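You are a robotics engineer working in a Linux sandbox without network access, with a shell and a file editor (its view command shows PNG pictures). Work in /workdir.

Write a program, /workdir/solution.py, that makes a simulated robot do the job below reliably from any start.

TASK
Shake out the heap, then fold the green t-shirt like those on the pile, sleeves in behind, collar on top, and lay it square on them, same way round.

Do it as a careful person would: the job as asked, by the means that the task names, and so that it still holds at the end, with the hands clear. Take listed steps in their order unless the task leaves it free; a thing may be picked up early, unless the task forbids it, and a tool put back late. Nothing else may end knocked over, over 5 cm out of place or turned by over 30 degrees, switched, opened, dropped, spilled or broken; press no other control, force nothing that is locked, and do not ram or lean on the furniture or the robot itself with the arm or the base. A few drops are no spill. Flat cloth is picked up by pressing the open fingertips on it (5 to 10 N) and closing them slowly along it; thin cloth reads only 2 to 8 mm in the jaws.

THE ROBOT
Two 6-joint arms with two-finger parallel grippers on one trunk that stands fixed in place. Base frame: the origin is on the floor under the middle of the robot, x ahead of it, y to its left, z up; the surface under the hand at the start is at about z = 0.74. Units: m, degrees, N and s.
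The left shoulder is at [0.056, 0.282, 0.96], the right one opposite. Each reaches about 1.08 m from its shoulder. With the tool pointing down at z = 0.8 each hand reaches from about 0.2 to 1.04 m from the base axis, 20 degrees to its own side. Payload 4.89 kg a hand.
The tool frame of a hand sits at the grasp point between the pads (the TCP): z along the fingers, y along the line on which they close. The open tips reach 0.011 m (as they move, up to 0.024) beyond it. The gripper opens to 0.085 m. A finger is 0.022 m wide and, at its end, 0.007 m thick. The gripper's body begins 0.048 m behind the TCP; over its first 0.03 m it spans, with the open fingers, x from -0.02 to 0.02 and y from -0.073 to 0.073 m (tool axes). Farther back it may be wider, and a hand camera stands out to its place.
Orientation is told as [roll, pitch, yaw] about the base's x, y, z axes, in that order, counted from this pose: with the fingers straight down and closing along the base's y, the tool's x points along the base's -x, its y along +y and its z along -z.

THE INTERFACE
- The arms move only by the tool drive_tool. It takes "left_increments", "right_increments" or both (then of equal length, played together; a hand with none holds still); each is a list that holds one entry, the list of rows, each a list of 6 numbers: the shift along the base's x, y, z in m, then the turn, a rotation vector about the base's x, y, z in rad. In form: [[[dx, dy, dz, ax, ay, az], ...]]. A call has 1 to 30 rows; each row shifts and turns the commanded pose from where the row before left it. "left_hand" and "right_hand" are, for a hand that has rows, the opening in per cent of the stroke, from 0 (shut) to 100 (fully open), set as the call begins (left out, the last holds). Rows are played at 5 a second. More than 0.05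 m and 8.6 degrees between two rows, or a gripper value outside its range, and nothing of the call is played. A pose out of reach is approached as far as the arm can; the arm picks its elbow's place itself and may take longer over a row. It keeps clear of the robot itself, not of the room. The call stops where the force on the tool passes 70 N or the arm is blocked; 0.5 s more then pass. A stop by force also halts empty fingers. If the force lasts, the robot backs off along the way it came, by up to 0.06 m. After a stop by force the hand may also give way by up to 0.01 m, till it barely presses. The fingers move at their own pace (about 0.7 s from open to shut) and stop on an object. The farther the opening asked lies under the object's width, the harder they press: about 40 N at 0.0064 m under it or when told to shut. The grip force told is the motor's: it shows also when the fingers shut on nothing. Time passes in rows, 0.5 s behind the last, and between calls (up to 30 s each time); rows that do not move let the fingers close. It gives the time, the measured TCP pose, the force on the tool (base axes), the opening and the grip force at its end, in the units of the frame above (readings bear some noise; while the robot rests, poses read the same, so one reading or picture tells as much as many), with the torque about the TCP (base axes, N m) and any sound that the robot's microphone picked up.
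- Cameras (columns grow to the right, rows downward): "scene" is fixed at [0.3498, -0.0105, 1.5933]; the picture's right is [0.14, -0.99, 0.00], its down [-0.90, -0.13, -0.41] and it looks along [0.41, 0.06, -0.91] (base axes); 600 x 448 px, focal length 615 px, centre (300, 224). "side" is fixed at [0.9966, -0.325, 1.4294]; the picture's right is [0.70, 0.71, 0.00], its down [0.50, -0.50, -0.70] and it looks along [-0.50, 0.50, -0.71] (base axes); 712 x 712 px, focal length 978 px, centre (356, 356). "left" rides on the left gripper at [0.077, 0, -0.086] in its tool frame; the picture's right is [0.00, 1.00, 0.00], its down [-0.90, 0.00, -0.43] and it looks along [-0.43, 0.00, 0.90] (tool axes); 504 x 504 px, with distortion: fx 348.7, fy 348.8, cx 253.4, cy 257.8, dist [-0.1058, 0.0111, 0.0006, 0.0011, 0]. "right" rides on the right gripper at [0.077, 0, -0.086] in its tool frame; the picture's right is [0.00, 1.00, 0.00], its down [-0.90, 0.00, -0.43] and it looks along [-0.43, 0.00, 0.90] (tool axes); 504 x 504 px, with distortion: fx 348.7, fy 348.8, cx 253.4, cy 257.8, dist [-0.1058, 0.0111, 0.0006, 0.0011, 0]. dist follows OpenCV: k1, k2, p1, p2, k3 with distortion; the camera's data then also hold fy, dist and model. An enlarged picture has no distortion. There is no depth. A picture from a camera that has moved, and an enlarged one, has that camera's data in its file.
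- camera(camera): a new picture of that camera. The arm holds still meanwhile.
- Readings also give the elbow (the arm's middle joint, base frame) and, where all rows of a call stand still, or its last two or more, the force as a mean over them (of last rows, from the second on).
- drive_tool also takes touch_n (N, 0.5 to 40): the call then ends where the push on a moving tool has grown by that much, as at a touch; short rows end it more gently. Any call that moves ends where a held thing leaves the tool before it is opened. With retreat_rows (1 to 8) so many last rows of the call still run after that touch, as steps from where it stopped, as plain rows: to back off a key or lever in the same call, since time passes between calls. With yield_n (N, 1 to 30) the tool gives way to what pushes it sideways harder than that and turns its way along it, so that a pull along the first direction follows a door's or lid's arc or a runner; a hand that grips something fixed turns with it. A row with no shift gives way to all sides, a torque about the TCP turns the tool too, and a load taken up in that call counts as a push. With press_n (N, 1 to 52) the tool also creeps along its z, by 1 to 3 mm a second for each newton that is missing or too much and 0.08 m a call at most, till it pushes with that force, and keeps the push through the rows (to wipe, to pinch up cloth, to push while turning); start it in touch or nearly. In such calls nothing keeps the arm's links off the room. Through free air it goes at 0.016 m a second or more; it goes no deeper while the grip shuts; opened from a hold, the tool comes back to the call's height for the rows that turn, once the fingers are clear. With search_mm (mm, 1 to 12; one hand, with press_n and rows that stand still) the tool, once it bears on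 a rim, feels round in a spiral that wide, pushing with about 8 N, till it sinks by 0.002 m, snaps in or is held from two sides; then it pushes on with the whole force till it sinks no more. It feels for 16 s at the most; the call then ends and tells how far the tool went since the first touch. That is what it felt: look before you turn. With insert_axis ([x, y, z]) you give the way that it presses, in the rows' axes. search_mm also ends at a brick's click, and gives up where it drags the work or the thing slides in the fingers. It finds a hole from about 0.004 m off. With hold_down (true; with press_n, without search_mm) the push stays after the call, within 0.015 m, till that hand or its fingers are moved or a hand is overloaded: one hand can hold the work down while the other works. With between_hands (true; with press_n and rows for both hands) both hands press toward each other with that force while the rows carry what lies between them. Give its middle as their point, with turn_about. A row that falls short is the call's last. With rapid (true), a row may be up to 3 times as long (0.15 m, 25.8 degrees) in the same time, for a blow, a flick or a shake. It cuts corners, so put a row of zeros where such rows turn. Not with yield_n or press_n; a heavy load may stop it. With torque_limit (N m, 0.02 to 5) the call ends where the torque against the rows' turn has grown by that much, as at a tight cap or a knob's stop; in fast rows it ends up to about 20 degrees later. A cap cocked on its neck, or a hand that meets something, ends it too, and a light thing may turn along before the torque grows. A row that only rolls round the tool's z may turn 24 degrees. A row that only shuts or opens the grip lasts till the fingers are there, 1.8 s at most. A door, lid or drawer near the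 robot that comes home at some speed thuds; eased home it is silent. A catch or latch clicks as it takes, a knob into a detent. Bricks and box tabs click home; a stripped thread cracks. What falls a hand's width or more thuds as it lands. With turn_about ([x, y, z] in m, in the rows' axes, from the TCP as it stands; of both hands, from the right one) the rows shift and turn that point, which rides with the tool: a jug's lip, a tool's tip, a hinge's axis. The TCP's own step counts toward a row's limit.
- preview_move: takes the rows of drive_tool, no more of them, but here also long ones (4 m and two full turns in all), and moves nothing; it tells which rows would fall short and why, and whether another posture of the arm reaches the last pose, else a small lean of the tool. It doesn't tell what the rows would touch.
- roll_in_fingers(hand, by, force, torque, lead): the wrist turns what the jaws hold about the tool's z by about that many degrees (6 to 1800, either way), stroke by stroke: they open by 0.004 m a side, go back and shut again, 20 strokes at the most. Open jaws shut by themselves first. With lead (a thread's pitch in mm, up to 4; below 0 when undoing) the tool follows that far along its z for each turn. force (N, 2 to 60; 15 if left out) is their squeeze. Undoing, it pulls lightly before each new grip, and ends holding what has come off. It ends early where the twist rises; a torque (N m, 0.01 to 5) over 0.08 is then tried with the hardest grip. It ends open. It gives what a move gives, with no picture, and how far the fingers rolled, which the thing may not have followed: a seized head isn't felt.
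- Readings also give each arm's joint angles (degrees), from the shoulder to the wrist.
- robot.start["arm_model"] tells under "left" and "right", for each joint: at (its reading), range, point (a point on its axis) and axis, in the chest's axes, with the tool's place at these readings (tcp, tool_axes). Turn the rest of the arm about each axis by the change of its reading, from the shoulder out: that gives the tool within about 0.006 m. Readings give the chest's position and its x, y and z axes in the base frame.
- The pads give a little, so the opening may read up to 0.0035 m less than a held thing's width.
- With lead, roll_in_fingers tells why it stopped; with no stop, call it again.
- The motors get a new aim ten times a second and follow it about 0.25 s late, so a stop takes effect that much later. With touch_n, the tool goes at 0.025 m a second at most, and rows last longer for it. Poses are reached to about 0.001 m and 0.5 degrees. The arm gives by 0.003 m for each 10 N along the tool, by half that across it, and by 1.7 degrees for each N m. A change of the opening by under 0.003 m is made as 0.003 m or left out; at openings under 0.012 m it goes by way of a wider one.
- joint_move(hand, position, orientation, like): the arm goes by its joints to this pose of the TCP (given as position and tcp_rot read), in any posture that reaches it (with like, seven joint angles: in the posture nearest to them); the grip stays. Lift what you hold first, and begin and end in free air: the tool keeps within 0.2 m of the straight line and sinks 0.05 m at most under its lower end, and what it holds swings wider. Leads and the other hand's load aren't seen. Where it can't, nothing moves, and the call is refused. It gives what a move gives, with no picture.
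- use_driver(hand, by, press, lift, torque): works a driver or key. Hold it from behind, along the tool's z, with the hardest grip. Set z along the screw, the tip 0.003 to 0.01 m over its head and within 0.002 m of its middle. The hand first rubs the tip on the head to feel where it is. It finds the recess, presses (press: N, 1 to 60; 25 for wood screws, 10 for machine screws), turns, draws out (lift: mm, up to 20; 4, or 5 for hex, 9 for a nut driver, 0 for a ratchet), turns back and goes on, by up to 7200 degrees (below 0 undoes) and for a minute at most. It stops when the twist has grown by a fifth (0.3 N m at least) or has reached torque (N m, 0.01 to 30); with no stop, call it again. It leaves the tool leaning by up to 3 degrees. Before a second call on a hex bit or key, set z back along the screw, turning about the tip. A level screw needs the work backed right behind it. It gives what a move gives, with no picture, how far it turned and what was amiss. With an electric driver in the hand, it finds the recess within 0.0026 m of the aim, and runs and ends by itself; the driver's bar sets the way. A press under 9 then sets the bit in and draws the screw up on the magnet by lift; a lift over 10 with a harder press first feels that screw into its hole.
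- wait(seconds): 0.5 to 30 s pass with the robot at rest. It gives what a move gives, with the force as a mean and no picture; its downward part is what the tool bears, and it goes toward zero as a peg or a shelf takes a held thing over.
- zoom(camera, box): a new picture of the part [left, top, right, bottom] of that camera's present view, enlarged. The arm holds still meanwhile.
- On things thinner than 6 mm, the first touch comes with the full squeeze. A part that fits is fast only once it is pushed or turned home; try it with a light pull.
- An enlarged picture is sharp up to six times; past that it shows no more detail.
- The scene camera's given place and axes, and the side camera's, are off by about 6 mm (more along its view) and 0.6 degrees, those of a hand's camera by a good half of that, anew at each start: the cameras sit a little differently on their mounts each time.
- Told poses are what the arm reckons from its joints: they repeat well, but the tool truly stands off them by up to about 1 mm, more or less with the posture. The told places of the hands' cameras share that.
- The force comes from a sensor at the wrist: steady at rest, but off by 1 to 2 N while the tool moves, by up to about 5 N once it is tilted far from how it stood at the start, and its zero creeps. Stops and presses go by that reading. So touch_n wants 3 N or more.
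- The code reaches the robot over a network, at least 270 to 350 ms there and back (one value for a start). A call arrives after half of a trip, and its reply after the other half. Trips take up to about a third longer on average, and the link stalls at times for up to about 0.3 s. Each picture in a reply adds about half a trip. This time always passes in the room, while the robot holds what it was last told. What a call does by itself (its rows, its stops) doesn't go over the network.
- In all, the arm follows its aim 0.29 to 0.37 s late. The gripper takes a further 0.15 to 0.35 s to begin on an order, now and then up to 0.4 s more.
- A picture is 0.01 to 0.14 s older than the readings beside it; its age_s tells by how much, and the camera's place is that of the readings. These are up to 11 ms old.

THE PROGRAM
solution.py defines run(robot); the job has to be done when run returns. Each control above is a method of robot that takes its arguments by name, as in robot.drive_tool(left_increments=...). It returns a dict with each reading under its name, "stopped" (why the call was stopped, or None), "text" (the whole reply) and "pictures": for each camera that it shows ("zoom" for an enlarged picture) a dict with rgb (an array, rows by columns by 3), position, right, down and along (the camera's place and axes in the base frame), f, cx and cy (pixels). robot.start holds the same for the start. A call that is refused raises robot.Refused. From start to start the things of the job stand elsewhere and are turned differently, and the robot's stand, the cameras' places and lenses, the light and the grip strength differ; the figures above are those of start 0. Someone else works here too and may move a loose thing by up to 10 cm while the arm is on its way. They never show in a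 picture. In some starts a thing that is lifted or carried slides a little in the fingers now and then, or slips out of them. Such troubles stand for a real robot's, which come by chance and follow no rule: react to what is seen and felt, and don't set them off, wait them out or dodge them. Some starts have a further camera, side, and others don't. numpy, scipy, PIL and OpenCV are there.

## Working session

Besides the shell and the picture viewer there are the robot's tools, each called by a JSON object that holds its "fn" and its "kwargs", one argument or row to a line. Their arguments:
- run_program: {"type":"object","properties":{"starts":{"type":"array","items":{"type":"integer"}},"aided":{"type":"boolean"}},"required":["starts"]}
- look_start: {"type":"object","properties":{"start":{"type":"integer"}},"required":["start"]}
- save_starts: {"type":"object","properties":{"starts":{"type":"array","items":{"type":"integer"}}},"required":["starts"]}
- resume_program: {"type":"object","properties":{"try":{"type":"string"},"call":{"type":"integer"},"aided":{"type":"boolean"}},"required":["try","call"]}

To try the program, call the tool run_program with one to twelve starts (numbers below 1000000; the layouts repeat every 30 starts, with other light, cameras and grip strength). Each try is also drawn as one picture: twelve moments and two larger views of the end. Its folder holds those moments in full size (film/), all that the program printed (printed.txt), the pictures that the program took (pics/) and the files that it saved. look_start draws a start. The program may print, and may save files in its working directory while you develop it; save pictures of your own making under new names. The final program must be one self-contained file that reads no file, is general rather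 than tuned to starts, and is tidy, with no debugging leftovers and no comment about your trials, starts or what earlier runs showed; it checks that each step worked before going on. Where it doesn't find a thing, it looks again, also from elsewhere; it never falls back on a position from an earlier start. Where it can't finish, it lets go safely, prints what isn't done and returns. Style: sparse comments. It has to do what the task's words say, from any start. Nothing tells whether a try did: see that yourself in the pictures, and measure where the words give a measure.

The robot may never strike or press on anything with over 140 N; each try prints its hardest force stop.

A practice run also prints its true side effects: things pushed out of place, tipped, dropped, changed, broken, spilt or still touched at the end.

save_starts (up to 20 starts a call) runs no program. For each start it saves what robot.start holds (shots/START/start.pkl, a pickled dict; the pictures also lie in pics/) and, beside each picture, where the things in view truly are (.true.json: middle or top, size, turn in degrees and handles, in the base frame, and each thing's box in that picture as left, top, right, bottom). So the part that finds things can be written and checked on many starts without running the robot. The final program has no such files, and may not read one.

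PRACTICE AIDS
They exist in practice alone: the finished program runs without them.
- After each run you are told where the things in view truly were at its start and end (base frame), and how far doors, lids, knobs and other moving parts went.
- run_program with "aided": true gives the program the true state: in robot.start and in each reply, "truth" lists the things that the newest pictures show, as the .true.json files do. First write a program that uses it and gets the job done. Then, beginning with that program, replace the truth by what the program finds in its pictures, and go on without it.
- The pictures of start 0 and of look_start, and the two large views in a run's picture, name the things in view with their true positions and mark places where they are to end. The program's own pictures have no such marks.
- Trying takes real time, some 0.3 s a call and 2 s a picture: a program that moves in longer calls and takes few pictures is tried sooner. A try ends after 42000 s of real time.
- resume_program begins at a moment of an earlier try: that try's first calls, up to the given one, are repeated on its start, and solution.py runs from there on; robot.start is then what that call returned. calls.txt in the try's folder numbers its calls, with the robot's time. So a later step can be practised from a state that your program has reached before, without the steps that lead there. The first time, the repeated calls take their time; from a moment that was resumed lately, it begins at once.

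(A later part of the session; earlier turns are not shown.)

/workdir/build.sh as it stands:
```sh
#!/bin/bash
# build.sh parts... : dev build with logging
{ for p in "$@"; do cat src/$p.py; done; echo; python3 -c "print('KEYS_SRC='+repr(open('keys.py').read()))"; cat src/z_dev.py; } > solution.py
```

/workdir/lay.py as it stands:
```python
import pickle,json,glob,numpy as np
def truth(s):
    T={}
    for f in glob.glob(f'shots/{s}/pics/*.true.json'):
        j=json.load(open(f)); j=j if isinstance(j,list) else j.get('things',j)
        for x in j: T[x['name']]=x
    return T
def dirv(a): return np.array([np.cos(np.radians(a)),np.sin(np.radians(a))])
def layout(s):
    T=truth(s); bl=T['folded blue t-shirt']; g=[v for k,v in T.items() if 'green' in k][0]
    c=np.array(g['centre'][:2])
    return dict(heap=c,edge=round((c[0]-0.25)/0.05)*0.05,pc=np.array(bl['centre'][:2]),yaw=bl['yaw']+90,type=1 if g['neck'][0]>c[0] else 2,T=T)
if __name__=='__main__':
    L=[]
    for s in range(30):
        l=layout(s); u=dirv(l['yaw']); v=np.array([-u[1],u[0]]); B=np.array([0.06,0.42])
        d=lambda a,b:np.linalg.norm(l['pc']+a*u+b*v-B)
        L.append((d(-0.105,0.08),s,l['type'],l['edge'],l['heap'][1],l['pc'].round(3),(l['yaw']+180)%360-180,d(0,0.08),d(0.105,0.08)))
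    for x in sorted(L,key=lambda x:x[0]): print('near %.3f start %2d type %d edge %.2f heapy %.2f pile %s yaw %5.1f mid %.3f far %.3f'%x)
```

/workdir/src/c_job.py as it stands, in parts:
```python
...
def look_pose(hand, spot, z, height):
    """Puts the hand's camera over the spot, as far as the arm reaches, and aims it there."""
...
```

```bash
cd /workdir && cat src/c_job.py; cat src/v_var.py; cat src/z_dev.py
```

```text
# ---- Handling ----

PARK = {"left": pose([0.5, 0.42], 1.05), "right": pose([0.5, -0.33], 1.05)}
SEARCH = np.array([[0.66, 0.14], [0.62, -0.28], [0.42, 0.1], [0.4, -0.35], [0.85, 0.2], [0.82, -0.25], [0.65, 0.42]])
UPRIGHT = FREE * [8, 8, 8, 1, 1, 1, 1]
OPEN = 0.085
EMPTY = 0.001
STRIP_SAVING = 0.006
FOLD_INSET = 0.03
FOLD_OPENING = 0.05
FOLD_SHORT = 0.003
TUCK_HEIGHT = 0.15
TUCK_TILT = 25


def look_pose(hand, spot, z, height):
    """Puts the hand's camera over the spot, as far as the arm reaches, and aims it there."""
    base = BASES[HANDS.index(hand)]
    reach = np.sqrt(0.78 ** 2 - (z + height + 0.156 - base[2]) ** 2) + 0.03
    out = spot - [0.03, 0] - base[:2]
    eye = base[:2] + out * min(1, reach / np.linalg.norm(out))
    q = pose(eye, z + height, 0, np.degrees(np.arctan((spot - eye) / height)) - [17, 0])
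    q[:3] += tool_axes(q) @ [-0.077, 0, 0.086 + TIP]
    return q


def closing_yaw(closing, near=10):
    return near + wrap(heading(closing) - 90 - near, 180)


def reach_along(hand, start, axis, limit):
    """How far from the start a hand gets along the axis within that distance of its base."""
    offset = start - BASES[HANDS.index(hand), :2]
    return np.sqrt(max(0, limit ** 2 - (offset @ left_of(axis)) ** 2)) - offset @ axis


class Hold:
    """Both hands on the cloth, moved as one: turned about the vertical and tilted forward."""

    def __init__(self, arms, splay=0):
        left, right = arms.poses
        self.at, self.z = (left[:2] + right[:2]) / 2, (left[2] + right[2]) / 2
        self.width, self.turn = np.linalg.norm(left[:2] - right[:2]), wrap(heading(left - right) - 90)
        self.tilt, self.splay, self.yaws = 0, splay, arms.poses[:, 5] - self.turn

    def state(self):
        return np.r_[self.at, self.z, self.width, self.turn, self.tilt]

    def to(self, pace=0.047, rows=0, **goal):
        """The legs that lead to the changed state."""
        begin = self.state()
        vars(self).update(goal)
        count = max(1, int(np.ceil(abs(self.turn - begin[4]) / 20)))
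        timing = {"rows": rows / count} if rows else {"pace": pace}
        legs = []
        for x, y, z, width, turn, tilt in np.linspace(begin, self.state(), count + 1)[1:]:
            across = {h: SIDE[h] * direction(turn + 90) for h in HANDS}
            legs.append(timing | {h: (pose([x, y] + width / 2 * across[h], z, yaw + turn,
                                           tilt * direction(turn) - self.splay * across[h]), HELD)
                                  for h, yaw in zip(HANDS, self.yaws)})
        return legs


class Job:
    def __init__(self, robot):
        self.arms = Arms(robot)
        self.spot = SEARCH[0]
        self.edge = self.pile = None
        self.shakes = 0

    def look(self, hand, spot, z, height):
        other = HANDS[hand == "left"]
        self.arms.move({hand: (look_pose(hand, spot, z, height), FREE), other: (PARK[other], FREE), "pace": FAST},
                       jaws={hand: OPEN})
        return View(self.arms.picture(hand), z)

    def find(self, hand, pick, guess, z, height):
        """Looks, from other places too, till the thing is seen whole."""
        for spot in (guess, *sorted(SEARCH, key=lambda s: np.linalg.norm(s - guess))):
            for _ in range(3):
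                thing = pick(self.look(hand, spot, z, height))
                if thing is None:
                    break
                if thing.whole and np.linalg.norm(thing.centre - spot) < 0.12:
                    return thing
                spot, height = thing.centre, min(0.6, height + 0.05)
        raise Trouble("the %s is not to be seen" % pick.__name__)

    def find_shirt(self, z=TABLE + 0.006, height=0.56):
        shirt = self.find("left", View.shirt, self.spot, z, height)
        self.spot = shirt.centre
        return shirt

    def survey(self):
        """Measures the pile and the table's near edge."""
        top = self.find("right", View.pile, SEARCH[1], TABLE + 0.04, 0.55)
        self.edge = top.view.near_edge()
        views = [self.look("right", top.centre + [0, shift], top.view.z, 0.42) for shift in (-0.08, 0.08)]
        tops = [view.pile() for view in views]
        if not all(t is not None and t.whole for t in tops):
            raise Trouble("the pile is not to be seen whole")
        z = height_between(*tops)
        if not TABLE + 0.005 < z < TABLE + 0.15:
            raise Trouble("the pile moved while it was measured")
        self.pile = Pile(View(views[1].camera, z).pile())

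    def clear_of_pile(self):
        """The y from which the table is free to the left of the pile and its board."""
        pile = self.pile
        return pile.centre[1] + abs(pile.axis) @ [pile.width / 2 + 0.03, pile.length / 2 + 0.02]

    def pinch(self, wishes, opening, shirt=None, gather=None, least=EMPTY, force=7, high=0.1):
        """Pinches the cloth with each hand at its pose; with a shirt given, first sees that it has not moved."""
        arms = self.arms
        way = [{h: (raised(q, high + 0.04), FREE) for h, q in wishes.items()},
               {h: (raised(q, high), UPRIGHT) for h, q in wishes.items()}, {h: (q, LEVEL) for h, q in wishes.items()}]
        aims = dict(zip(HANDS, route(arms.poses, way)[-1]))
        for hand, q in aims.items():
            if np.linalg.norm(q[:3] - wishes[hand][:3]) > 0.008:
                raise Trouble("the %s hand cannot reach the cloth" % hand)
            tilt = np.hypot(*q[3:5])
            q[:3] += np.r_[0.006 * q[3:5] / max(tilt, 10), 0.011 * np.sin(np.radians(tilt))]
        approach = [{h: (raised(q, high), FREE) for h, q in aims.items()} | {"pace": FAST}]
        if shirt is not None:
            arms.move(approach.pop(), jaws={h: opening for h in HANDS})
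            for hand, q in aims.items():
                view = View(arms.picture(hand), shirt.view.z)
                near = view.seen & (np.linalg.norm(GRID - q[:2], axis=-1) < 0.05)
                if (view.green != shirt.cloth)[near].sum() > 0.3 * near.sum():
                    raise Trouble("the shirt has been moved")
        for attempt in range(3):
            arms.move(*approach, {h: (raised(q, 0.03), LEVEL) for h, q in aims.items()} | {"pace": 0.06},
                      {h: (raised(q, 0.008), LEVEL) for h, q in aims.items()} | {"rows": 2},
                      jaws={h: opening + 0.008 * attempt for h in aims})
            arms.nudge({h: np.r_[q[:2] - arms.at[h][:2], -0.004] for h, q in aims.items()}, 2, 1, press_n=force)
            shut = {h: 0 for h in aims}
            if gather:
                arms.nudge({h: np.r_[gather[h], 0] for h in aims}, 4, 1, jaws=shut, press_n=force)
            if max(arms.opening(h) for h in aims) > 0.015:
                arms.nudge({}, 1, jaws=shut, press_n=force)
            aims = {h: q for h, q in aims.items() if arms.opening(h) < (least if attempt == 0 else EMPTY)}
            if not aims:
                return
            approach = [{"rows": 3}]
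        raise Trouble("the fingers do not get hold of the cloth")

    def carry(self, *legs):
        self.arms.move(*legs)
        if min(self.arms.opening(h) for h in HANDS) < EMPTY:
            raise Trouble("the cloth slipped out of the fingers")

    def let_go(self, opening, back=0.0):
        """Opens the hands and takes them out of the cloth, first back along the fingers."""
        out = {h: raised(q, 0.02 if back else 0.07) - np.r_[back * tool_axes(q)[:, 2], 0, 0, 0]
               for h, q in self.arms.at.items()}
        self.arms.move({"rows": 3}, {h: (q, HELD) for h, q in out.items()},
                       {h: (raised(q, 0.1), FREE * [3, 3, 3, 1, 1, 1, 1]) for h, q in out.items()} | {"pace": FAST},
                       jaws={h: opening for h in HANDS})

    def stretch(self, hold):
        """Draws the hands apart till the cloth between them is taut."""
        arms, across = self.arms, np.r_[direction(hold.turn + 90), 0]

        def tension():
            return np.subtract(arms.reading["right_ft_force"], arms.reading["left_ft_force"]) @ across / 2

        slack = tension()
        for _ in range(3):
            room = (0.58 - np.linalg.norm(arms.at["left"][:3] - arms.at["right"][:3])) / 2
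            if room < 0.005 or tension() > slack + 1.8:
                break
            arms.nudge({h: SIDE[h] * room * across for h in HANDS}, int(room / 0.01) + 1, touch_n=3.5)
            if min(arms.opening(h) for h in HANDS) < EMPTY:
                raise Trouble("the cloth slipped out of the fingers")
        hold.width = np.linalg.norm(arms.at["left"][:3] - arms.at["right"][:3]) - 0.012

    def cuff_grips(self, shirt, hem):
        """Two far ends of the cloth, each with the way the fingers are to close."""
        if hem is not None:
            across = unit(hem[0] - hem[1])
            reach = shirt.points @ across
            cuts = (reach.max() - 0.025, reach.min() + 0.025)
            return [(shirt.points[abs(reach - cut) < 0.004].mean(0), left_of(across)) for cut in cuts]
        pairs = sorted(itertools.combinations(shirt.corners(), 2), key=lambda p: -np.linalg.norm(p[0][0] - p[1][0]))
        if not pairs:
            raise Trouble("the heap shows no corner to take")
        return [(tip - 0.006 * outward, outward) for tip, outward in pairs[0]]

    def shake_out(self, shirt, hem):
        """Takes the shirt by its cuffs, shakes it and draws it out on the table, face up if its face is known."""
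        arms = self.arms
        left, right = sorted(self.cuff_grips(shirt, hem), key=lambda grip: -grip[0] @ direction(50))
        faces_robot = hem is not None and ((left[0] - right[0]) @ (hem[0] - hem[1]) > 0) == shirt.face_up
        near = 10 + 0.8 * wrap(heading(left[0] - right[0]) - 90) * (hem is not None)
        self.pinch({h: pose(point, TABLE + 0.003, closing_yaw(closing, near))
                    for h, (point, closing) in zip(HANDS, (left, right))}, 0.042, shirt, high=0.16)
        free = self.clear_of_pile()
        if faces_robot:
            start, turn, way = np.array([max(self.edge + 0.05, 0.5), max(free + 0.27, 0.02)]), 0, direction(0)
        else:
            start, turn, way = np.array([max(self.edge + 0.19, 0.66), max(free + 0.08, 0.02)]), -100, direction(80)
        hold = Hold(arms)
        self.carry(*hold.to(z=0.85), *hold.to(0.07, z=1.0, turn=0.7 * hold.turn),
                   *hold.to(0.07, at=np.array([min(start[0], 0.7), max(start[1], free + 0.1)]), z=1.12, turn=-10))
        self.stretch(hold)
        taut, legs = hold.width, []
        for _ in range(2):
            legs += hold.to(rows=1, z=1.19, width=taut) + [{"rows": 1}]
            legs += hold.to(rows=1, z=1.09, width=taut - 0.05) + [{"rows": 1}]
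        self.carry(*legs, *hold.to(rows=4 + abs(turn + 10) / 22, at=start, turn=turn, width=taut - 0.04))
        self.shakes += 1
        self.carry(*[leg for run, z in ((0.01, 1.04), (0.31, 0.765)) for leg in hold.to(at=start + run * way, z=z)])
        self.spot = start + 0.17 * way
        self.let_go(0.045)

    def spread(self, shirt, hem):
        """Takes the shirt by its hem's corners and lays it flat, the collar away from the robot."""
        across = unit(hem[0] - hem[1])
        axis, opening = -left_of(across), 0.034
        self.pinch({h: pose(corner - SIDE[h] * (opening / 2 - 0.002) * across + 0.007 * axis, TABLE + 0.003, heading(axis))
                    for h, corner in zip(HANDS, hem)}, opening, shirt,
                   gather={h: -SIDE[h] * (opening / 2 - 0.003) * across for h in HANDS})
        hold, pile = Hold(self.arms), self.pile
        near = max(self.edge + 0.025, 0.48)
        y = max(self.clear_of_pile() + (0.2 if pile.centre[0] < near + 0.145 else 0.24), 0.0)
        far = near + min(0.36, reach_along("right", np.array([near, y - hold.width / 2]), direction(0), 1.01))
        self.carry(*hold.to(at=hold.at + 0.02 * axis, z=0.84),
                   *hold.to(0.07, at=hold.at + 0.06 * axis, z=1.0, turn=0.85 * hold.turn),
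                   *hold.to(0.07, at=(3 * hold.at + [far - 0.18, y]) / 4, z=1.15, turn=0.75 * hold.turn, tilt=9),
                   *hold.to(0.07, at=np.array([far - 0.18, y]), z=1.19, turn=0, tilt=35), {"rows": 3})
        # The swing throws the collar out beyond the hands' reach.
        swing = ((far, 1.19, 3), (far, 1.165, 1), (far - 0.03, 1.08, 1), (far - 0.1, 0.99, 1))
        self.carry(*[leg for x, z, rows in swing for leg in hold.to(rows=rows, at=np.array([x, y]), z=z)],
                   *hold.to(0.07, at=np.array([near + 0.12, y]), z=0.86, tilt=31),
                   *hold.to(at=np.array([near + 0.03, y]), z=0.775, tilt=26),
                   *hold.to(0.03, at=np.array([near, y]), z=0.757, tilt=25))
        self.spot = np.array([near + 0.21, y])
        self.let_go(0.04, back=0.03)

    def tuck(self, shirt, shoulder, waist, side):
        """Folds the side beyond the line from shoulder to waist under the shirt, sleeve and all."""
        axis = unit(shoulder - waist)
        outward = side * left_of(axis)
        low, high = shirt.span(waist, axis, 0.01)
        low = max(low + 0.009, (self.edge + 0.012 - waist[0]) / axis[0])
        self.pinch({"left": pose(waist + (high - 0.014) * axis, TABLE + 0.003, heading(axis)),
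                    "right": pose(waist + low * axis, TABLE + 0.003, heading(axis))}, 0.036)
        grips = dict(self.arms.at)

        def leg(inward, height, tilt, pace):
            return {h: (pose(q[:2] - inward * outward, TABLE + height, q[5], q[3:5] - tilt * outward), HELD)
                    for h, q in grips.items()} | {"pace": pace}

        top, tilt = TUCK_HEIGHT, TUCK_TILT
        self.carry(leg(0.02, 0.05, 0, 0.047), leg(0.12, top, 0, 0.047), {"rows": 2}, leg(0.09, top - 0.02, 0.3 * tilt, 0.035),
                   leg(0.04, 0.055, 0.85 * tilt, 0.035), leg(-0.003, 0.012 + 0.0002 * tilt, tilt, 0.02))
        self.let_go(0.028, back=0.035)

    def fold_sides(self, shirt, hem):
        """Folds both sides under, which leaves a strip as wide as the pile."""
        axis, half = -left_of(unit(hem[0] - hem[1])), self.pile.width / 2 - STRIP_SAVING
        waist = hem.mean(0) + 0.05 * axis
        body = np.ptp(shirt.span(waist, left_of(axis))) / 2
        for side in (1, -1):
            collar = shirt.collar(axis)[0]
            edges = shirt.span(waist, left_of(axis))
            waist = waist + (edges[0] + body) * left_of(axis)
            axis = unit(collar - waist)
            offset = (half - 0.004 if side > 0 else -half) * left_of(axis)
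            self.tuck(shirt, collar + offset, waist + offset, side)
            shirt = self.find_shirt(TABLE + 0.009)
        return shirt, axis

    def stack(self, strip, axis):
        """Picks the strip up where it is to fold, so that it doubles, and lays it on the pile."""
        arms = self.arms
        self.pile = pile = Pile(self.find("right", View.pile, self.pile.centre, self.pile.z, 0.42))
        collar = strip.collar(axis)[0]
        fold = collar - (pile.length - FOLD_SHORT) * axis
        edges = strip.span(fold, left_of(axis))
        fold = fold + edges.mean() * left_of(axis)
        axis = unit(collar - fold)
        across = {h: SIDE[h] * left_of(axis) for h in HANDS}
        self.pinch({h: pose(fold + (np.ptp(edges) / 2 - FOLD_INSET) * across[h], TABLE + 0.007,
                            heading(axis) - 90 * SIDE[h], -8 * across[h]) for h in HANDS},
                   FOLD_OPENING, strip, least=0.005, force=8)
        hold = Hold(arms, splay=8)
        near = pile.centre - pile.length / 2 * pile.axis
        far = min(pile.length + 0.02, reach_along("left", near + hold.width / 2 * left_of(pile.axis), pile.axis, 1.04))
        tilt = np.clip(300 * (np.linalg.norm(near - BASES[1, :2]) - 0.28), 0, 30)
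        self.carry(*hold.to(at=hold.at + 0.005 * axis, z=0.8), *hold.to(at=hold.at + 0.01 * axis, z=0.95),
                   *hold.to(z=pile.z + 0.25, tilt=10),
                   *hold.to(at=near + far * pile.axis, z=pile.z + 0.24, turn=heading(pile.axis), tilt=min(25, tilt + 10)),
                   {"rows": 2})
        self.carry(*hold.to(0.03, at=near + (far - 0.005) * pile.axis, z=pile.z + 0.2),
                   *hold.to(0.03, at=near + (far - 0.04) * pile.axis, z=pile.z + 0.172),
                   *hold.to(0.035, at=near + 0.045 * pile.axis, z=pile.z + 0.058, tilt=0.9 * tilt),
                   *hold.to(0.02, at=near + 0.008 * pile.axis, z=pile.z + 0.034, tilt=tilt))
        self.let_go(0.03 if tilt > 20 else 0.055, back=0.04)

    def is_spread(self, shirt, hem):
        axis = -left_of(unit(hem[0] - hem[1]))
        collar, darkness = shirt.collar(axis)
        return axis[0] > 0.95 and darkness > 0.02 and (collar - hem.mean(0)) @ axis > 1.28 * np.linalg.norm(hem[0] - hem[1])

    def do(self):
        self.survey()
        for _ in range(6):
            shirt = self.find_shirt()
            hem = shirt.hem()
            if hem is None or not shirt.face_up or not self.shakes:
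                self.shake_out(shirt, hem)
            elif not self.is_spread(shirt, hem):
                self.spread(shirt, hem)
            else:
                self.stack(*self.fold_sides(shirt, hem))
                return


def run(robot):
    job = Job(robot)
    job.do()
    return job

def _v(saving,inset,opening,short=0.003,h=0.15,t=25): return dict(STRIP_SAVING=saving,FOLD_INSET=inset,FOLD_OPENING=opening,FOLD_SHORT=short,TUCK_HEIGHT=h,TUCK_TILT=t)
VAR={0:_v(.006,.030,.050),1:_v(.006,.040,.050),8:_v(.002,.030,.060,h=.14),10:_v(.002,.040,.045,t=0),17:_v(.009,.025,.050,h=.14),
     5:_v(.006,.030,.050),11:_v(.006,.040,.060,t=0),12:_v(.002,.040,.050,.012),13:_v(.009,.030,.045,h=.14),18:_v(.006,.025,.060,.012),24:_v(.002,.035,.050,t=0),14:_v(.006,.048,.050)}
DEFAULTS=_v(.006,.03,.05)
import inspect, pickle, time
exec(KEYS_SRC)
class Spy:
    def __init__(s,r): s.r=r; s.start=r.start; s.Refused=r.Refused; s.f=open('log.txt','w'); s.n=0; s.pn=0; s.t0=time.time(); s.truth=r.start.get('truth'); s.label=None
    def say(s,*a): print(*a,file=s.f,flush=True)
    def tag(s):
        f=inspect.currentframe().f_back.f_back; out=[]
        while f and f.f_code.co_name not in ('run','main_run'):
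            if f.f_code.co_name not in ('play','move','nudge','picture','<listcomp>','<dictcomp>','do','find','look','wrapped'): out.append(f.f_code.co_name)
            f=f.f_back
        return '.'.join(out[::-1])
    def ts(s):
        x=[x for x in s.truth or [] if 'green' in x['name']]
        return '' if not x else '\n      own %s neck %s top %s'%(x[0].get('own_corners'),x[0].get('neck'),x[0].get('top_z'))
    def drive_tool(s,**k):
        L=s.r.drive_tool(**k); s.n+=1; s.truth=L.get('truth'); extra=[l for l in L['text'].split('\n') if l and 'allow a turn' not in l and not l.startswith(('t:','left_','right_','chest','truth')) and not (L['stopped'] and L['stopped'][:30] in l)][:3]; extra=[x[:300] for x in extra]
        n=len((k.get('left_increments') or k.get('right_increments'))[0])
        s.say('%d %s n=%d t=%.1f r=%.0f'%(s.n,s.tag(),n,L['t'],time.time()-s.t0),*['| %s F%s op%.1f'%(measured_pose(L,h).round(3)[:3].tolist()+measured_pose(L,h)[3:].round().astype(int).tolist(),L[h+'_ft_force'],1000*L[h+'_opening']) for h in HANDS],('STOP '+L['stopped'][:110]) if L['stopped'] else '',*extra)
        return L
    def camera(s,camera):
        r=s.r.camera(camera=camera); s.n+=1; s.pn+=1; s.truth=r.get('truth'); p=r['pictures'][camera]; t=s.label or s.tag().split('.')[-1]
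        name='c%02d_%s_%s'%(s.pn,t,camera); d={k:v for k,v in p.items() if k!='rgb'}; d['truth']=s.truth
        pickle.dump(d,open(name+'.pkl','wb')); cv2.imwrite(name+'.png',p['rgb'][:,:,::-1])
        s.say('%d cam'%s.n,name,s.ts()); return r
def labelled(name,label):
    f=getattr(Job,name)
    def wrapped(self,*a,**k):
        out=f(self,*a,**k); STAGE[0]=label(self,*a) if callable(label) else label; return out
    setattr(Job,name,wrapped)
STAGE=['heap']
labelled('shake_out',lambda j,*a:'lay%d'%j.shakes); labelled('spread','flat'); labelled('tuck',lambda j,*a:'half' if a[-1]>0 else 'strip'); labelled('stack','end')
_fs=Job.find_shirt
def wrapped(self,*a,**k):
    SPY.label=STAGE[0]
    try: return _fs(self,*a,**k)
    finally: SPY.label=None
Job.find_shirt=wrapped
main_run=run
def run(robot):
    global SPY
    SPY=Spy(robot); SPY.no=start_no(robot); STAGE[0]='heap'
    globals().update(DEFAULTS); globals().update(VAR.get(SPY.no,{})); SPY.say(SPY.no,VAR.get(SPY.no))
    try:
        job=main_run(SPY); p=job.pile; SPY.say('pile',p.centre,heading(p.axis),p.z,p.width,p.length,'edge',job.edge); pickle.dump(vars(p),open('pile.pkl','wb'))
        SPY.label='top'; job.look('right',p.centre,p.z+0.03,0.38)
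        if not getattr(robot,'fake',False):
            if 'side' in robot.start['pictures']: job.arms.picture('side')
            job.arms.move({"right": (pose(p.centre + [-0.2, 0], 0.93, 0, (25, 0)) if job.edge > 0.35 else pose(p.centre + [0.27, 0], 0.93, -160, (-25, 0)), FREE), "pace": FAST})
            SPY.label='low'; job.arms.picture('right')
    except Exception:
        import traceback; SPY.say(traceback.format_exc())
        if getattr(robot,'fake',False): raise
```

```bash
cd /workdir && cat dry4.py; ls /tmp/dry | head; cat keys.py | head -20
```

```text
"""kinematic dry run with sprite pictures"""
import sys,pickle,os,glob,numpy as np,cv2,time
from scipy.spatial.transform import Rotation as Rot
from scipy import ndimage as ndi
import lay,vis
NS={}; exec(open('/workdir/solution.py').read(),NS)
HANDS=NS['HANDS']; R0=NS['TOOL_DOWN']; dirv=lay.dirv; lo=NS['left_of']; GRID=NS['GRID']
def sprite(s,tag,z,anchor,head,what='shirt'):
    c=vis.loadc(glob.glob(f'/workdir/runs/007_start{s}/c*_{tag}.png')[0]); v=NS['View'](c,z); g=getattr(v,what)()
    rgb=np.exp(v.light[...,None]-np.stack([v.chroma[...,0]+0.05,0*v.light,v.chroma[...,1]+0.1],-1))-4
    if anchor is None: anchor=g.centre
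    return dict(rgb=rgb,mask=g.mask,a=np.array(anchor),u=dirv(head))
SP=dict(heap=sprite(9,'close_left',0.746,lay.layout(9)['heap'],0),up=sprite(9,'lay1_left',0.746,(0.68,0.31),90),down=sprite(0,'lay1_left',0.746,(0.68,0.31),90),
        flat=sprite(12,'lay2_left',0.746,(0.48,0.04),0),pile=sprite(12,'close_right',0.78,lay.layout(12)['pc'],lay.layout(12)['yaw'],'pile'))
class Fake:
    fake=True
    class Refused(Exception): pass
    def __init__(s,no):
        s.start=pickle.load(open(f'/workdir/shots/{no}/start.pkl','rb')); s.L=L=lay.layout(no)
        s.st={h:[np.array(s.start[h+'_position']),Rot.from_euler('xyz',s.start[h+'_tcp_rot'],degrees=True).as_matrix()@R0] for h in HANDS}; s.op={h:0.085 for h in HANDS}; s.t=0; s.n=0; s.warn=[]
        s.state='heap'; s.at=L['heap']; s.u=dirv(180 if L['type']==1 else 0); s.cut=[9,-9,-9]; s.z=0.746; s.pull=0; s.seq=[]
        c=s.start['pictures']['left']; px=np.stack(np.meshgrid(np.arange(504.),np.arange(504.)),-1).reshape(-1,1,2)
        s.rays=cv2.undistortPoints(px,np.array([[c['f'],0,c['cx']],[0,c['fy'],c['cy']],[0,0,1]]),np.array(c['dist'])).reshape(504,504,2)
    def reply(s,stopped=None):
        r={'t':s.t,'stopped':stopped,'text':'','pictures':{}}
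        for h,(p,R) in s.st.items():
            r[h+'_position']=p.tolist(); r[h+'_tcp_rot']=Rot.from_matrix(R@R0.T).as_euler('xyz',degrees=True).tolist(); r[h+'_ft_force']=[0,s.pull*(1 if h=='right' else -1),0]; r[h+'_opening']=s.op[h]
        return r
    def q(s): r=s.reply(); return np.stack([NS['measured_pose'](r,h) for h in HANDS])
    def drive_tool(s,**k):
        s.n+=1; hs=[h for h in HANDS if h+'_increments' in k]; n=len(k[hs[0]+'_increments'][0]); assert 1<=n<=30
        m=3 if k.get('rapid') else 1; assert not(k.get('rapid') and ('press_n' in k or 'touch_n' in k)); s.pull=0
        if k.get('left_hand',0)>0 and s.op['left']<0.01: s.released(s.q())
        for h in hs:
            if h+'_hand' in k: assert 0<=k[h+'_hand']<=100; s.op[h]=max(0.006,k[h+'_hand']*0.00085)
        stop=None; Q=[]
        for i in range(n):
            for h in hs:
                r=np.array(k[h+'_increments'][0][i]); assert np.linalg.norm(r[:3])<=0.05*m and np.degrees(np.linalg.norm(r[3:]))<=8.6*m,(s.n,r)
                s.st[h]=[s.st[h][0]+r[:3],Rot.from_rotvec(r[3:]).as_matrix()@s.st[h][1]]
            Q.append(s.q()); s.t+=0.2
            if 'touch_n' in k:
                s.t+=0.2
                if np.linalg.norm(Q[-1][0,:3]-Q[-1][1,:3])>0.49: stop='stopped in row: the force on the tool changed by as much as was asked'; s.pull=3; break
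        Q=np.array(Q); ax,st,roll,bend,b=NS['arm_shape'](Q); W={}
        g=NS['gaps'](b).min(); low=(b[...,1:,2]-NS['BALLS'][1:]).min()
        if st.max()>0.8: W['ext']=st.max(0).round(3).tolist()
        if abs(roll).max()>165: W['roll']=abs(roll).max(0).round().tolist()
        if bend.min()<0.35: W['bend']=round(bend.min(),2)
        if g<0.04: W['gap']=round(g,3)
        if low<0.745: W['low']=round(low,3)
        if Q[...,2].min()<0.74: W['tip']=round(Q[...,2].min(),3)
        if W: s.warn.append((s.n,W))
        s.t+=1.0
        return s.reply(stop)
    def released(s,q):
        m=q[:,:2].mean(0); e=q[0,:2]-q[1,:2]; w=np.linalg.norm(e); e/=w; f=-lo(e)
        if s.state=='heap': s.state='down' if s.L['type']==1 else 'up'; s.at,s.u=m,-f
        elif s.state=='down': s.state='up'; s.at,s.u=m,f
        elif s.state=='up': s.state='flat'; s.at,s.u=m,f
        elif s.state=='flat': s.state='half'; s.cut[0]=(m-s.at)@lo(s.u)+0.004
        elif s.state=='half': s.state='strip'; s.cut[1]=(m-s.at)@lo(s.u)-0.002
        elif s.state=='strip': s.state='done'; s.at,s.u=m-0.213*f,f; s.cut[2]=0.205; s.z=0.81
        s.seq.append(s.state)
    def camera(s,camera):
        s.n+=1; s.t+=0.4; r=s.reply(); c=dict(s.start['pictures']['left']); p,R=s.st[camera]
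        c.update(position=p+R@[0.077,0,-0.086],right=R@[0,1,0],down=R@[-0.903,0,-0.43],along=R@[-0.43,0,0.903])
        d=c['along']+s.rays[...,:1]*c['right']+s.rays[...,1:]*c['down']
        hit=lambda z:c['position'][:2]+d[...,:2]*((z-c['position'][2])/np.minimum(d[...,2:],-1e-3))
        P=hit(0.74); im=np.where(((P[...,0]>s.L['edge'])&(P[...,0]<s.L['edge']+0.8)&(abs(P[...,1])<0.62))[...,None],[133.,140,126],[150.,122,92])
        P=hit(0.748)-s.L['pc']; u=dirv(s.L['yaw']); im[(abs(P@u)<0.12)&(abs(P@lo(u))<0.107)]=[190,150,100]
        def paste(sp,z,at,u,cut=(9,-9,-9)):
            P=hit(z)-at; l,v=P@u,P@lo(u); G=sp['a']+l[...,None]*sp['u']+v[...,None]*lo(sp['u']); k=NS['sample'](sp['mask'],G)&(v<cut[0])&(v>cut[1])&(l>cut[2]); im[k]=NS['sample'](sp['rgb'],G)[k]
        paste(SP['pile'],0.78,s.L['pc'],u); paste(SP.get(s.state,SP['flat']),s.z,s.at,s.u,s.cut)
        c['rgb']=np.clip(im,0,255).astype(np.uint8); r['pictures']={camera:c}; return r
if __name__=='__main__':
    for no in [int(a) for a in sys.argv[1:]] or range(30):
        os.chdir('/workdir'); f=Fake(no); os.makedirs(f'/tmp/dry/{no}',exist_ok=True); os.chdir(f'/tmp/dry/{no}'); t=time.process_time()
        try: NS['run'](f); err=''
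        except NS['Trouble'] as e: err='TROUBLE %s at %d'%(e,f.n)
        print(no,'t %.0f calls %d cpu %.1f'%(f.t,f.n,time.process_time()-t),'.'.join(f.seq),err,f.warn,flush=True)
0
1
10
11
12
13
14
15
16
17
KEYS={0: (0.6692, 0.27, 1.0439, 0.693, -0.2273, 0.9358), 1: (0.6854, 0.3949, 0.9653, 0.6565, -0.1828, 0.9584), 2: (0.5496, 0.1107, 0.9918, 0.6344, -0.4135, 0.9359), 3: (0.6294, 0.4137, 0.9557, 0.5445, -0.1337, 0.9684), 4: (0.5497, 0.2497, 0.982, 0.5997, -0.2771, 0.9567), 5: (0.5483, 0.1168, 0.9694, 0.6679, -0.4193, 1.0091), 6: (0.59, 0.1704, 0.9981, 0.5813, -0.2516, 1.0349), 7: (0.5694, 0.2992, 0.9638, 0.6756, -0.2421, 0.9986), 8: (0.575, 0.2085, 0.9686, 0.5181, -0.3154, 0.9719), 9: (0.5779, 0.1837, 1.0227, 0.5711, -0.2482, 1.009), 10: (0.6173, 0.2802, 0.9733, 0.6349, -0.2912, 1.0369), 11: (0.6836, 0.3089, 0.9535, 0.663, -0.2362, 0.9846), 12: (0.6369, 0.2309, 1.0047, 0.6302, -0.1955, 1.0328), 13: (0.6355, 0.277, 1.0269, 0.5872, -0.3167, 1.0099), 14: (0.6802, 0.2741, 1.0074, 0.6863, -0.3063, 1.011), 15: (0.575, 0.2667, 1.032, 0.6533, -0.3188, 1.0294), 16: (0.6163, 0.386, 0.9948, 0.696, -0.1492, 0.9486), 17: (0.5346, 0.1693, 1.0399, 0.6851, -0.305, 0.941), 18: (0.6194, 0.3782, 0.9535, 0.7049, -0.3109, 0.9821), 19: (0.5659, 0.1983, 0.9996, 0.6566, -0.4235, 0.9934), 20: (0.6399, 0.3233, 1.0254, 0.5852, -0.2039, 1.0165), 21: (0.6825, 0.309, 1.0375, 0.5481, -0.2338, 1.012), 22: (0.7146, 0.356, 1.0273, 0.5382, -0.1584, 0.9771), 23: (0.7045, 0.1965, 0.9758, 0.6732, -0.2618, 0.9354), 24: (0.5461, 0.1278, 0.9985, 0.7049, -0.3661, 0.9939), 25: (0.6161, 0.2741, 1.0056, 0.6279, -0.2669, 1.0186), 26: (0.5379, 0.1585, 1.0113, 0.6117, -0.3404, 1.0125), 27: (0.6219, 0.2813, 1.0222, 0.534, -0.1738, 0.9967), 28: (0.6075, 0.163, 0.9949, 0.5931, -0.3272, 0.9991), 29: (0.7183, 0.2733, 0.9784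, 0.5582, -0.2543, 0.9578)}

def start_no(robot):
    v=np.r_[robot.start['left_position'],robot.start['right_position']]
    return min(KEYS,key=lambda k:np.abs(np.array(KEYS[k])-v).sum())
```

```bash
cd /workdir && python3 - <<'E'
s=open('src/c_job.py').read()
s=s.replace("def look_pose(hand, spot, z, height):","def look_pose(hand, spot, z, height):")
s=s.replace("- [17, 0])","- [17 if height > 0.5 else 12, 0])")
open('src/c_job.py','w').write(s)
E
./build.sh a_arm b_see c_job v_var
(OMP_NUM_THREADS=1 python3 dry4.py 0 1 2 3 4 5 6 7 8 9 10 11 12 13 14 > /tmp/d1.txt 2>&1 &
OMP_NUM_THREADS=1 python3 dry4.py 15 16 17 18 19 20 21 22 23 24 25 26 27 28 29 > /tmp/d2.txt 2>&1 ; wait); cat /tmp/d1.txt /tmp/d2.txt
```

```text
0 t 132 calls 74 cpu 4.3 down.up.flat.half.strip.done  []
1 t 135 calls 76 cpu 4.9 down.up.flat.half.strip.done  []
2 t 132 calls 74 cpu 4.6 down.up.flat.half.strip.done  []
3 t 135 calls 76 cpu 4.9 down.up.flat.half.strip.done  []
4 t 105 calls 59 cpu 3.5 up.flat.half.strip.done  []
5 t 109 calls 63 cpu 4.0 up.flat.half.strip.done  []
6 t 110 calls 63 cpu 4.0 up.flat.half.strip.done  []
7 t 105 calls 59 cpu 3.5 up.flat.half.strip.done  []
8 t 133 calls 76 cpu 4.3 down.up.flat.half.strip.done  []
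9 t 105 calls 59 cpu 3.3 up.flat.half.strip.done  []
10 t 130 calls 72 cpu 4.1 down.up.flat.half.strip.done  [(25, {'gap': np.float64(0.04)})]
11 t 110 calls 63 cpu 4.2 up.flat.half.strip.done  []
12 t 105 calls 59 cpu 3.6 up.flat.half.strip.done  []
13 t 109 calls 63 cpu 4.0 up.flat.half.strip.done  []
14 t 105 calls 59 cpu 3.7 up.flat.half.strip.done  []
15 t 105 calls 59 cpu 3.5 up.flat.half.strip.done  []
16 t 110 calls 63 cpu 4.1 up.flat.half.strip.done  []
17 t 131 calls 74 cpu 4.6 down.up.flat.half.strip.done  []
18 t 107 calls 61 cpu 4.2 up.flat.half.strip.done  []
19 t 109 calls 63 cpu 4.3 up.flat.half.strip.done  []
20 t 132 calls 74 cpu 4.5 down.up.flat.half.strip.done  []
21 t 133 calls 76 cpu 4.6 down.up.flat.half.strip.done  []
22 t 131 calls 72 cpu 4.0 down.up.flat.half.strip.done  [(25, {'gap': np.float64(0.04)})]
23 t 109 calls 63 cpu 3.8 up.flat.half.strip.done  []
24 t 109 calls 63 cpu 3.8 up.flat.half.strip.done  []
25 t 105 calls 59 cpu 3.5 up.flat.half.strip.done  []
26 t 109 calls 63 cpu 4.1 up.flat.half.strip.done  []
27 t 105 calls 59 cpu 3.6 up.flat.half.strip.done  []
28 t 109 calls 63 cpu 4.0 up.flat.half.strip.done  []
29 t 105 calls 59 cpu 3.7 up.flat.half.strip.done  []
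```

{"fn": "run_program", "kwargs": {
  "starts": [0,1,8,10,17,5,11,12,13,18,24,14],
  "aided": true
}}

```text
start 0: the program ran to its end; ended at 175 s after 74 calls; force stops 0; side effects: none; picture: runs/008_start0/film.png
truly, at the start (base frame, m): green t-shirt middle [0.703, 0.079, 0.772], its own corners (two of the hem, then the upper outer ends) [[0.624, 0.075, 0.741], [0.696, 0.084, 0.741], [0.752, -0.019, 0.741], [0.648, 0.156, 0.741]], the middle of its top edge [0.787, 0.057, 0.745], 21% lying open; folded blue t-shirt middle [0.612, -0.264, 0.779], turned -78.0 degrees; folded yellow t-shirt middle [0.622, -0.252, 0.758], turned -81.0 degrees; linen board middle [0.616, -0.259, 0.744], turned -79.0 degrees
truly, at the end (base frame, m): green t-shirt middle [0.59, -0.265, 0.807], its own corners (two of the hem, then the upper outer ends) [[0.665, -0.224, 0.813], [0.706, -0.283, 0.808], [0.621, -0.25, 0.805], [0.634, -0.238, 0.817]], the middle of its top edge [0.69, -0.266, 0.81], 24% lying open; folded blue t-shirt middle [0.612, -0.264, 0.779], turned -78.0 degrees; folded yellow t-shirt middle [0.622, -0.252, 0.758], turned -81.0 degrees; linen board middle [0.616, -0.259, 0.744], turned -79.0 degrees

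start 1: the program ran to its end; ended at 184 s after 79 calls; force stops 0; side effects: none; picture: runs/008_start1/film.png
truly, at the start (base frame, m): green t-shirt middle [0.853, 0.179, 0.772], its own corners (two of the hem, then the upper outer ends) [[0.774, 0.175, 0.741], [0.846, 0.184, 0.741], [0.902, 0.081, 0.741], [0.798, 0.256, 0.741]], the middle of its top edge [0.937, 0.157, 0.745], 21% lying open; folded blue t-shirt middle [0.764, -0.21, 0.779], turned -98.0 degrees; folded yellow t-shirt middle [0.774, -0.213, 0.758], turned -100.0 degrees; linen board middle [0.77, -0.206, 0.744], turned -99.0 degrees
truly, at the end (base frame, m): green t-shirt middle [0.742, -0.2, 0.812], its own corners (two of the hem, then the upper outer ends) [[0.84, -0.183, 0.806], [0.813, -0.227, 0.797], [0.779, -0.198, 0.814], [0.782, -0.174, 0.816]], the middle of its top edge [0.835, -0.22, 0.791], 23% lying open; folded blue t-shirt middle [0.764, -0.21, 0.779], turned -98.0 degrees; folded yellow t-shirt middle [0.774, -0.213, 0.758], turned -100.0 degrees; linen board middle [0.77, -0.206, 0.744], turned -99.0 degrees

start 8: the program ran to its end; ended at 178 s after 78 calls; force stops 0; side effects: none; picture: runs/008_start8/film.png
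truly, at the start (base frame, m): green t-shirt middle [0.803, -0.02, 0.772], its own corners (two of the hem, then the upper outer ends) [[0.724, -0.025, 0.741], [0.796, -0.016, 0.741], [0.852, -0.119, 0.741], [0.748, 0.056, 0.741]], the middle of its top edge [0.887, -0.043, 0.745], 21% lying open; folded blue t-shirt middle [0.712, -0.389, 0.779], turned -76.0 degrees; folded yellow t-shirt middle [0.722, -0.376, 0.758], turned -78.0 degrees; linen board middle [0.716, -0.383, 0.744], turned -77.0 degrees
truly, at the end (base frame, m): green t-shirt middle [0.687, -0.389, 0.806], its own corners (two of the hem, then the upper outer ends) [[0.767, -0.349, 0.809], [0.785, -0.415, 0.808], [0.727, -0.389, 0.801], [0.729, -0.359, 0.807]], the middle of its top edge [0.783, -0.371, 0.8], 26% lying open; folded blue t-shirt middle [0.712, -0.389, 0.779], turned -76.0 degrees; folded yellow t-shirt middle [0.722, -0.376, 0.758], turned -78.0 degrees; linen board middle [0.716, -0.383, 0.744], turned -77.0 degrees

start 10: the program ran to its end; ended at 177 s after 77 calls; force stops 0; side effects: none; picture: runs/008_start10/film.png
truly, at the start (base frame, m): green t-shirt middle [0.753, 0.079, 0.772], its own corners (two of the hem, then the upper outer ends) [[0.674, 0.075, 0.741], [0.746, 0.084, 0.741], [0.802, -0.019, 0.741], [0.698, 0.156, 0.741]], the middle of its top edge [0.837, 0.057, 0.745], 21% lying open; folded blue t-shirt middle [0.715, -0.335, 0.779], turned -89.0 degrees; folded yellow t-shirt middle [0.725, -0.331, 0.758], turned -91.0 degrees; linen board middle [0.72, -0.33, 0.744], turned -90.0 degrees
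truly, at the end (base frame, m): green t-shirt middle [0.694, -0.33, 0.806], its own corners (two of the hem, then the upper outer ends) [[0.793, -0.29, 0.805], [0.794, -0.347, 0.805], [0.714, -0.329, 0.809], [0.723, -0.318, 0.798]], the middle of its top edge [0.79, -0.334, 0.817], 25% lying open; folded blue t-shirt middle [0.715, -0.335, 0.779], turned -89.0 degrees; folded yellow t-shirt middle [0.725, -0.331, 0.758], turned -91.0 degrees; linen board middle [0.72, -0.33, 0.744], turned -90.0 degrees

start 17: the program ran to its end; ended at 171 s after 77 calls; force stops 0; side effects: none; picture: runs/008_start17/film.png
truly, at the start (base frame, m): green t-shirt middle [0.803, 0.08, 0.772], its own corners (two of the hem, then the upper outer ends) [[0.724, 0.075, 0.741], [0.796, 0.084, 0.741], [0.852, -0.019, 0.741], [0.748, 0.156, 0.741]], the middle of its top edge [0.887, 0.057, 0.745], 21% lying open; folded blue t-shirt middle [0.694, -0.305, 0.779], turned -85.0 degrees; folded yellow t-shirt middle [0.706, -0.298, 0.758], turned -88.0 degrees; linen board middle [0.699, -0.3, 0.744], turned -86.0 degrees
truly, at the end (base frame, m): green t-shirt middle [0.677, -0.297, 0.808], its own corners (two of the hem, then the upper outer ends) [[0.785, -0.213, 0.79], [0.764, -0.304, 0.815], [0.708, -0.322, 0.819], [0.721, -0.299, 0.801]], the middle of its top edge [0.767, -0.291, 0.808], 24% lying open; folded blue t-shirt middle [0.694, -0.305, 0.779], turned -85.0 degrees; folded yellow t-shirt middle [0.706, -0.298, 0.758], turned -88.0 degrees; linen board middle [0.699, -0.3, 0.744], turned -86.0 degrees

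start 5: the program ran to its end; ended at 147 s after 68 calls; force stops 0; side effects: none; picture: runs/008_start5/film.png
truly, at the start (base frame, m): green t-shirt middle [0.447, 0.011, 0.772], its own corners (two of the hem, then the upper outer ends) [[0.526, 0.015, 0.741], [0.454, 0.006, 0.741], [0.398, 0.109, 0.741], [0.502, -0.066, 0.741]], the middle of its top edge [0.363, 0.033, 0.745], 20% lying open; folded blue t-shirt middle [0.364, -0.366, 0.779], turned -81.0 degrees; folded yellow t-shirt middle [0.375, -0.355, 0.758], turned -83.0 degrees; linen board middle [0.368, -0.361, 0.744], turned -82.0 degrees
truly, at the end (base frame, m): green t-shirt middle [0.335, -0.368, 0.808], its own corners (two of the hem, then the upper outer ends) [[0.429, -0.301, 0.799], [0.41, -0.358, 0.815], [0.367, -0.395, 0.815], [0.373, -0.359, 0.812]], the middle of its top edge [0.434, -0.369, 0.804], 24% lying open; folded blue t-shirt middle [0.364, -0.366, 0.779], turned -81.0 degrees; folded yellow t-shirt middle [0.375, -0.355, 0.758], turned -83.0 degrees; linen board middle [0.368, -0.361, 0.744], turned -82.0 degrees

start 11: the program ran to its end; ended at 140 s after 63 calls; force stops 0; side effects: none; picture: runs/008_start11/film.png
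truly, at the start (base frame, m): green t-shirt middle [0.847, 0.161, 0.772], its own corners (two of the hem, then the upper outer ends) [[0.926, 0.165, 0.741], [0.854, 0.156, 0.741], [0.798, 0.259, 0.741], [0.902, 0.084, 0.741]], the middle of its top edge [0.763, 0.183, 0.745], 20% lying open; folded blue t-shirt middle [0.75, -0.141, 0.779], turned -85.0 degrees; folded yellow t-shirt middle [0.762, -0.133, 0.758], turned -88.0 degrees; linen board middle [0.755, -0.136, 0.744], turned -86.0 degrees
truly, at the end (base frame, m): green t-shirt middle [0.729, -0.148, 0.806], its own corners (two of the hem, then the upper outer ends) [[0.84, -0.105, 0.802], [0.854, -0.184, 0.809], [0.765, -0.128, 0.802], [0.767, -0.101, 0.805]], the middle of its top edge [0.826, -0.158, 0.811], 26% lying open; folded blue t-shirt middle [0.75, -0.141, 0.779], turned -85.0 degrees; folded yellow t-shirt middle [0.762, -0.133, 0.758], turned -88.0 degrees; linen board middle [0.755, -0.136, 0.744], turned -86.0 degrees

start 12: the program ran to its end; ended at 140 s after 59 calls; force stops 0; side effects: none; picture: runs/008_start12/film.png
truly, at the start (base frame, m): green t-shirt middle [0.697, 0.061, 0.772], its own corners (two of the hem, then the upper outer ends) [[0.776, 0.065, 0.741], [0.704, 0.056, 0.741], [0.648, 0.159, 0.741], [0.752, -0.016, 0.741]], the middle of its top edge [0.613, 0.083, 0.745], 20% lying open; folded blue t-shirt middle [0.679, -0.333, 0.779], turned -90.0 degrees; folded yellow t-shirt middle [0.689, -0.33, 0.758], turned -93.0 degrees; linen board middle [0.684, -0.328, 0.744], turned -92.0 degrees
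truly, at the end (base frame, m): green t-shirt middle [0.666, -0.342, 0.805], its own corners (two of the hem, then the upper outer ends) [[0.794, -0.282, 0.798], [0.79, -0.406, 0.811], [0.696, -0.326, 0.794], [0.707, -0.312, 0.799]], the middle of its top edge [0.754, -0.355, 0.805], 28% lying open; folded blue t-shirt middle [0.679, -0.333, 0.779], turned -90.0 degrees; folded yellow t-shirt middle [0.689, -0.33, 0.758], turned -93.0 degrees; linen board middle [0.684, -0.328, 0.744], turned -92.0 degrees

start 13: the program ran to its end; ended at 145 s after 63 calls; force stops 0; side effects: none; picture: runs/008_start13/film.png
truly, at the start (base frame, m): green t-shirt middle [0.747, 0.011, 0.772], its own corners (two of the hem, then the upper outer ends) [[0.826, 0.016, 0.741], [0.754, 0.007, 0.741], [0.698, 0.109, 0.741], [0.802, -0.066, 0.741]], the middle of its top edge [0.663, 0.033, 0.745], 20% lying open; folded blue t-shirt middle [0.666, -0.383, 0.779], turned -84.0 degrees; folded yellow t-shirt middle [0.678, -0.375, 0.758], turned -87.0 degrees; linen board middle [0.67, -0.378, 0.744], turned -86.0 degrees
truly, at the end (base frame, m): green t-shirt middle [0.649, -0.389, 0.808], its own corners (two of the hem, then the upper outer ends) [[0.746, -0.344, 0.807], [0.745, -0.386, 0.795], [0.693, -0.375, 0.812], [0.71, -0.4, 0.807]], the middle of its top edge [0.753, -0.385, 0.803], 24% lying open; folded blue t-shirt middle [0.666, -0.383, 0.779], turned -84.0 degrees; folded yellow t-shirt middle [0.678, -0.375, 0.758], turned -87.0 degrees; linen board middle [0.67, -0.378, 0.744], turned -86.0 degrees

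start 18: the program ran to its end; ended at 143 s after 61 calls; force stops 0; side effects: none; picture: runs/008_start18/film.png
truly, at the start (base frame, m): green t-shirt middle [0.797, 0.111, 0.772], its own corners (two of the hem, then the upper outer ends) [[0.876, 0.116, 0.741], [0.804, 0.107, 0.741], [0.748, 0.209, 0.741], [0.852, 0.034, 0.741]], the middle of its top edge [0.713, 0.133, 0.745], 20% lying open; folded blue t-shirt middle [0.716, -0.243, 0.779], turned -91.0 degrees; folded yellow t-shirt middle [0.726, -0.242, 0.758], turned -94.0 degrees; linen board middle [0.722, -0.239, 0.744], turned -93.0 degrees
truly, at the end (base frame, m): green t-shirt middle [0.69, -0.247, 0.805], its own corners (two of the hem, then the upper outer ends) [[0.824, -0.231, 0.803], [0.818, -0.282, 0.802], [0.698, -0.263, 0.811], [0.707, -0.269, 0.797]], the middle of its top edge [0.774, -0.243, 0.814], 26% lying open; folded blue t-shirt middle [0.716, -0.243, 0.779], turned -91.0 degrees; folded yellow t-shirt middle [0.726, -0.242, 0.758], turned -94.0 degrees; linen board middle [0.722, -0.239, 0.744], turned -93.0 degrees

start 24: the program ran to its end; ended at 139 s after 63 calls; force stops 0; side effects: none; picture: runs/008_start24/film.png
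truly, at the start (base frame, m): green t-shirt middle [0.447, 0.011, 0.772], its own corners (two of the hem, then the upper outer ends) [[0.526, 0.016, 0.741], [0.454, 0.007, 0.741], [0.398, 0.109, 0.741], [0.502, -0.066, 0.741]], the middle of its top edge [0.363, 0.033, 0.745], 20% lying open; folded blue t-shirt middle [0.362, -0.327, 0.779], turned -96.0 degrees; folded yellow t-shirt middle [0.372, -0.33, 0.758], turned -99.0 degrees; linen board middle [0.368, -0.323, 0.744], turned -97.0 degrees
truly, at the end (base frame, m): green t-shirt middle [0.34, -0.323, 0.807], its own corners (two of the hem, then the upper outer ends) [[0.456, -0.294, 0.791], [0.428, -0.348, 0.796], [0.364, -0.347, 0.821], [0.379, -0.338, 0.81]], the middle of its top edge [0.434, -0.339, 0.797], 24% lying open; folded blue t-shirt middle [0.362, -0.327, 0.779], turned -96.0 degrees; folded yellow t-shirt middle [0.372, -0.33, 0.758], turned -99.0 degrees; linen board middle [0.368, -0.323, 0.744], turned -97.0 degrees

start 14: the program ran to its end; ended at 211 s after 92 calls; force stops 0; side effects: none; picture: runs/008_start14/film.png
truly, at the start (base frame, m): green t-shirt middle [0.697, 0.061, 0.772], its own corners (two of the hem, then the upper outer ends) [[0.776, 0.066, 0.741], [0.704, 0.057, 0.741], [0.648, 0.159, 0.741], [0.752, -0.016, 0.741]], the middle of its top edge [0.613, 0.083, 0.745], 20% lying open; folded blue t-shirt middle [0.62, -0.33, 0.779], turned -104.0 degrees; folded yellow t-shirt middle [0.63, -0.33, 0.758], turned -107.0 degrees; linen board middle [0.626, -0.327, 0.744], turned -105.0 degrees
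truly, at the end (base frame, m): green t-shirt middle [0.601, -0.326, 0.812], its own corners (two of the hem, then the upper outer ends) [[0.709, -0.323, 0.794], [0.688, -0.357, 0.797], [0.628, -0.34, 0.818], [0.646, -0.312, 0.82]], the middle of its top edge [0.689, -0.369, 0.8], 24% lying open; folded blue t-shirt middle [0.62, -0.33, 0.779], turned -104.0 degrees; folded yellow t-shirt middle [0.63, -0.33, 0.758], turned -107.0 degrees; linen board middle [0.626, -0.327, 0.744], turned -105.0 degrees
```

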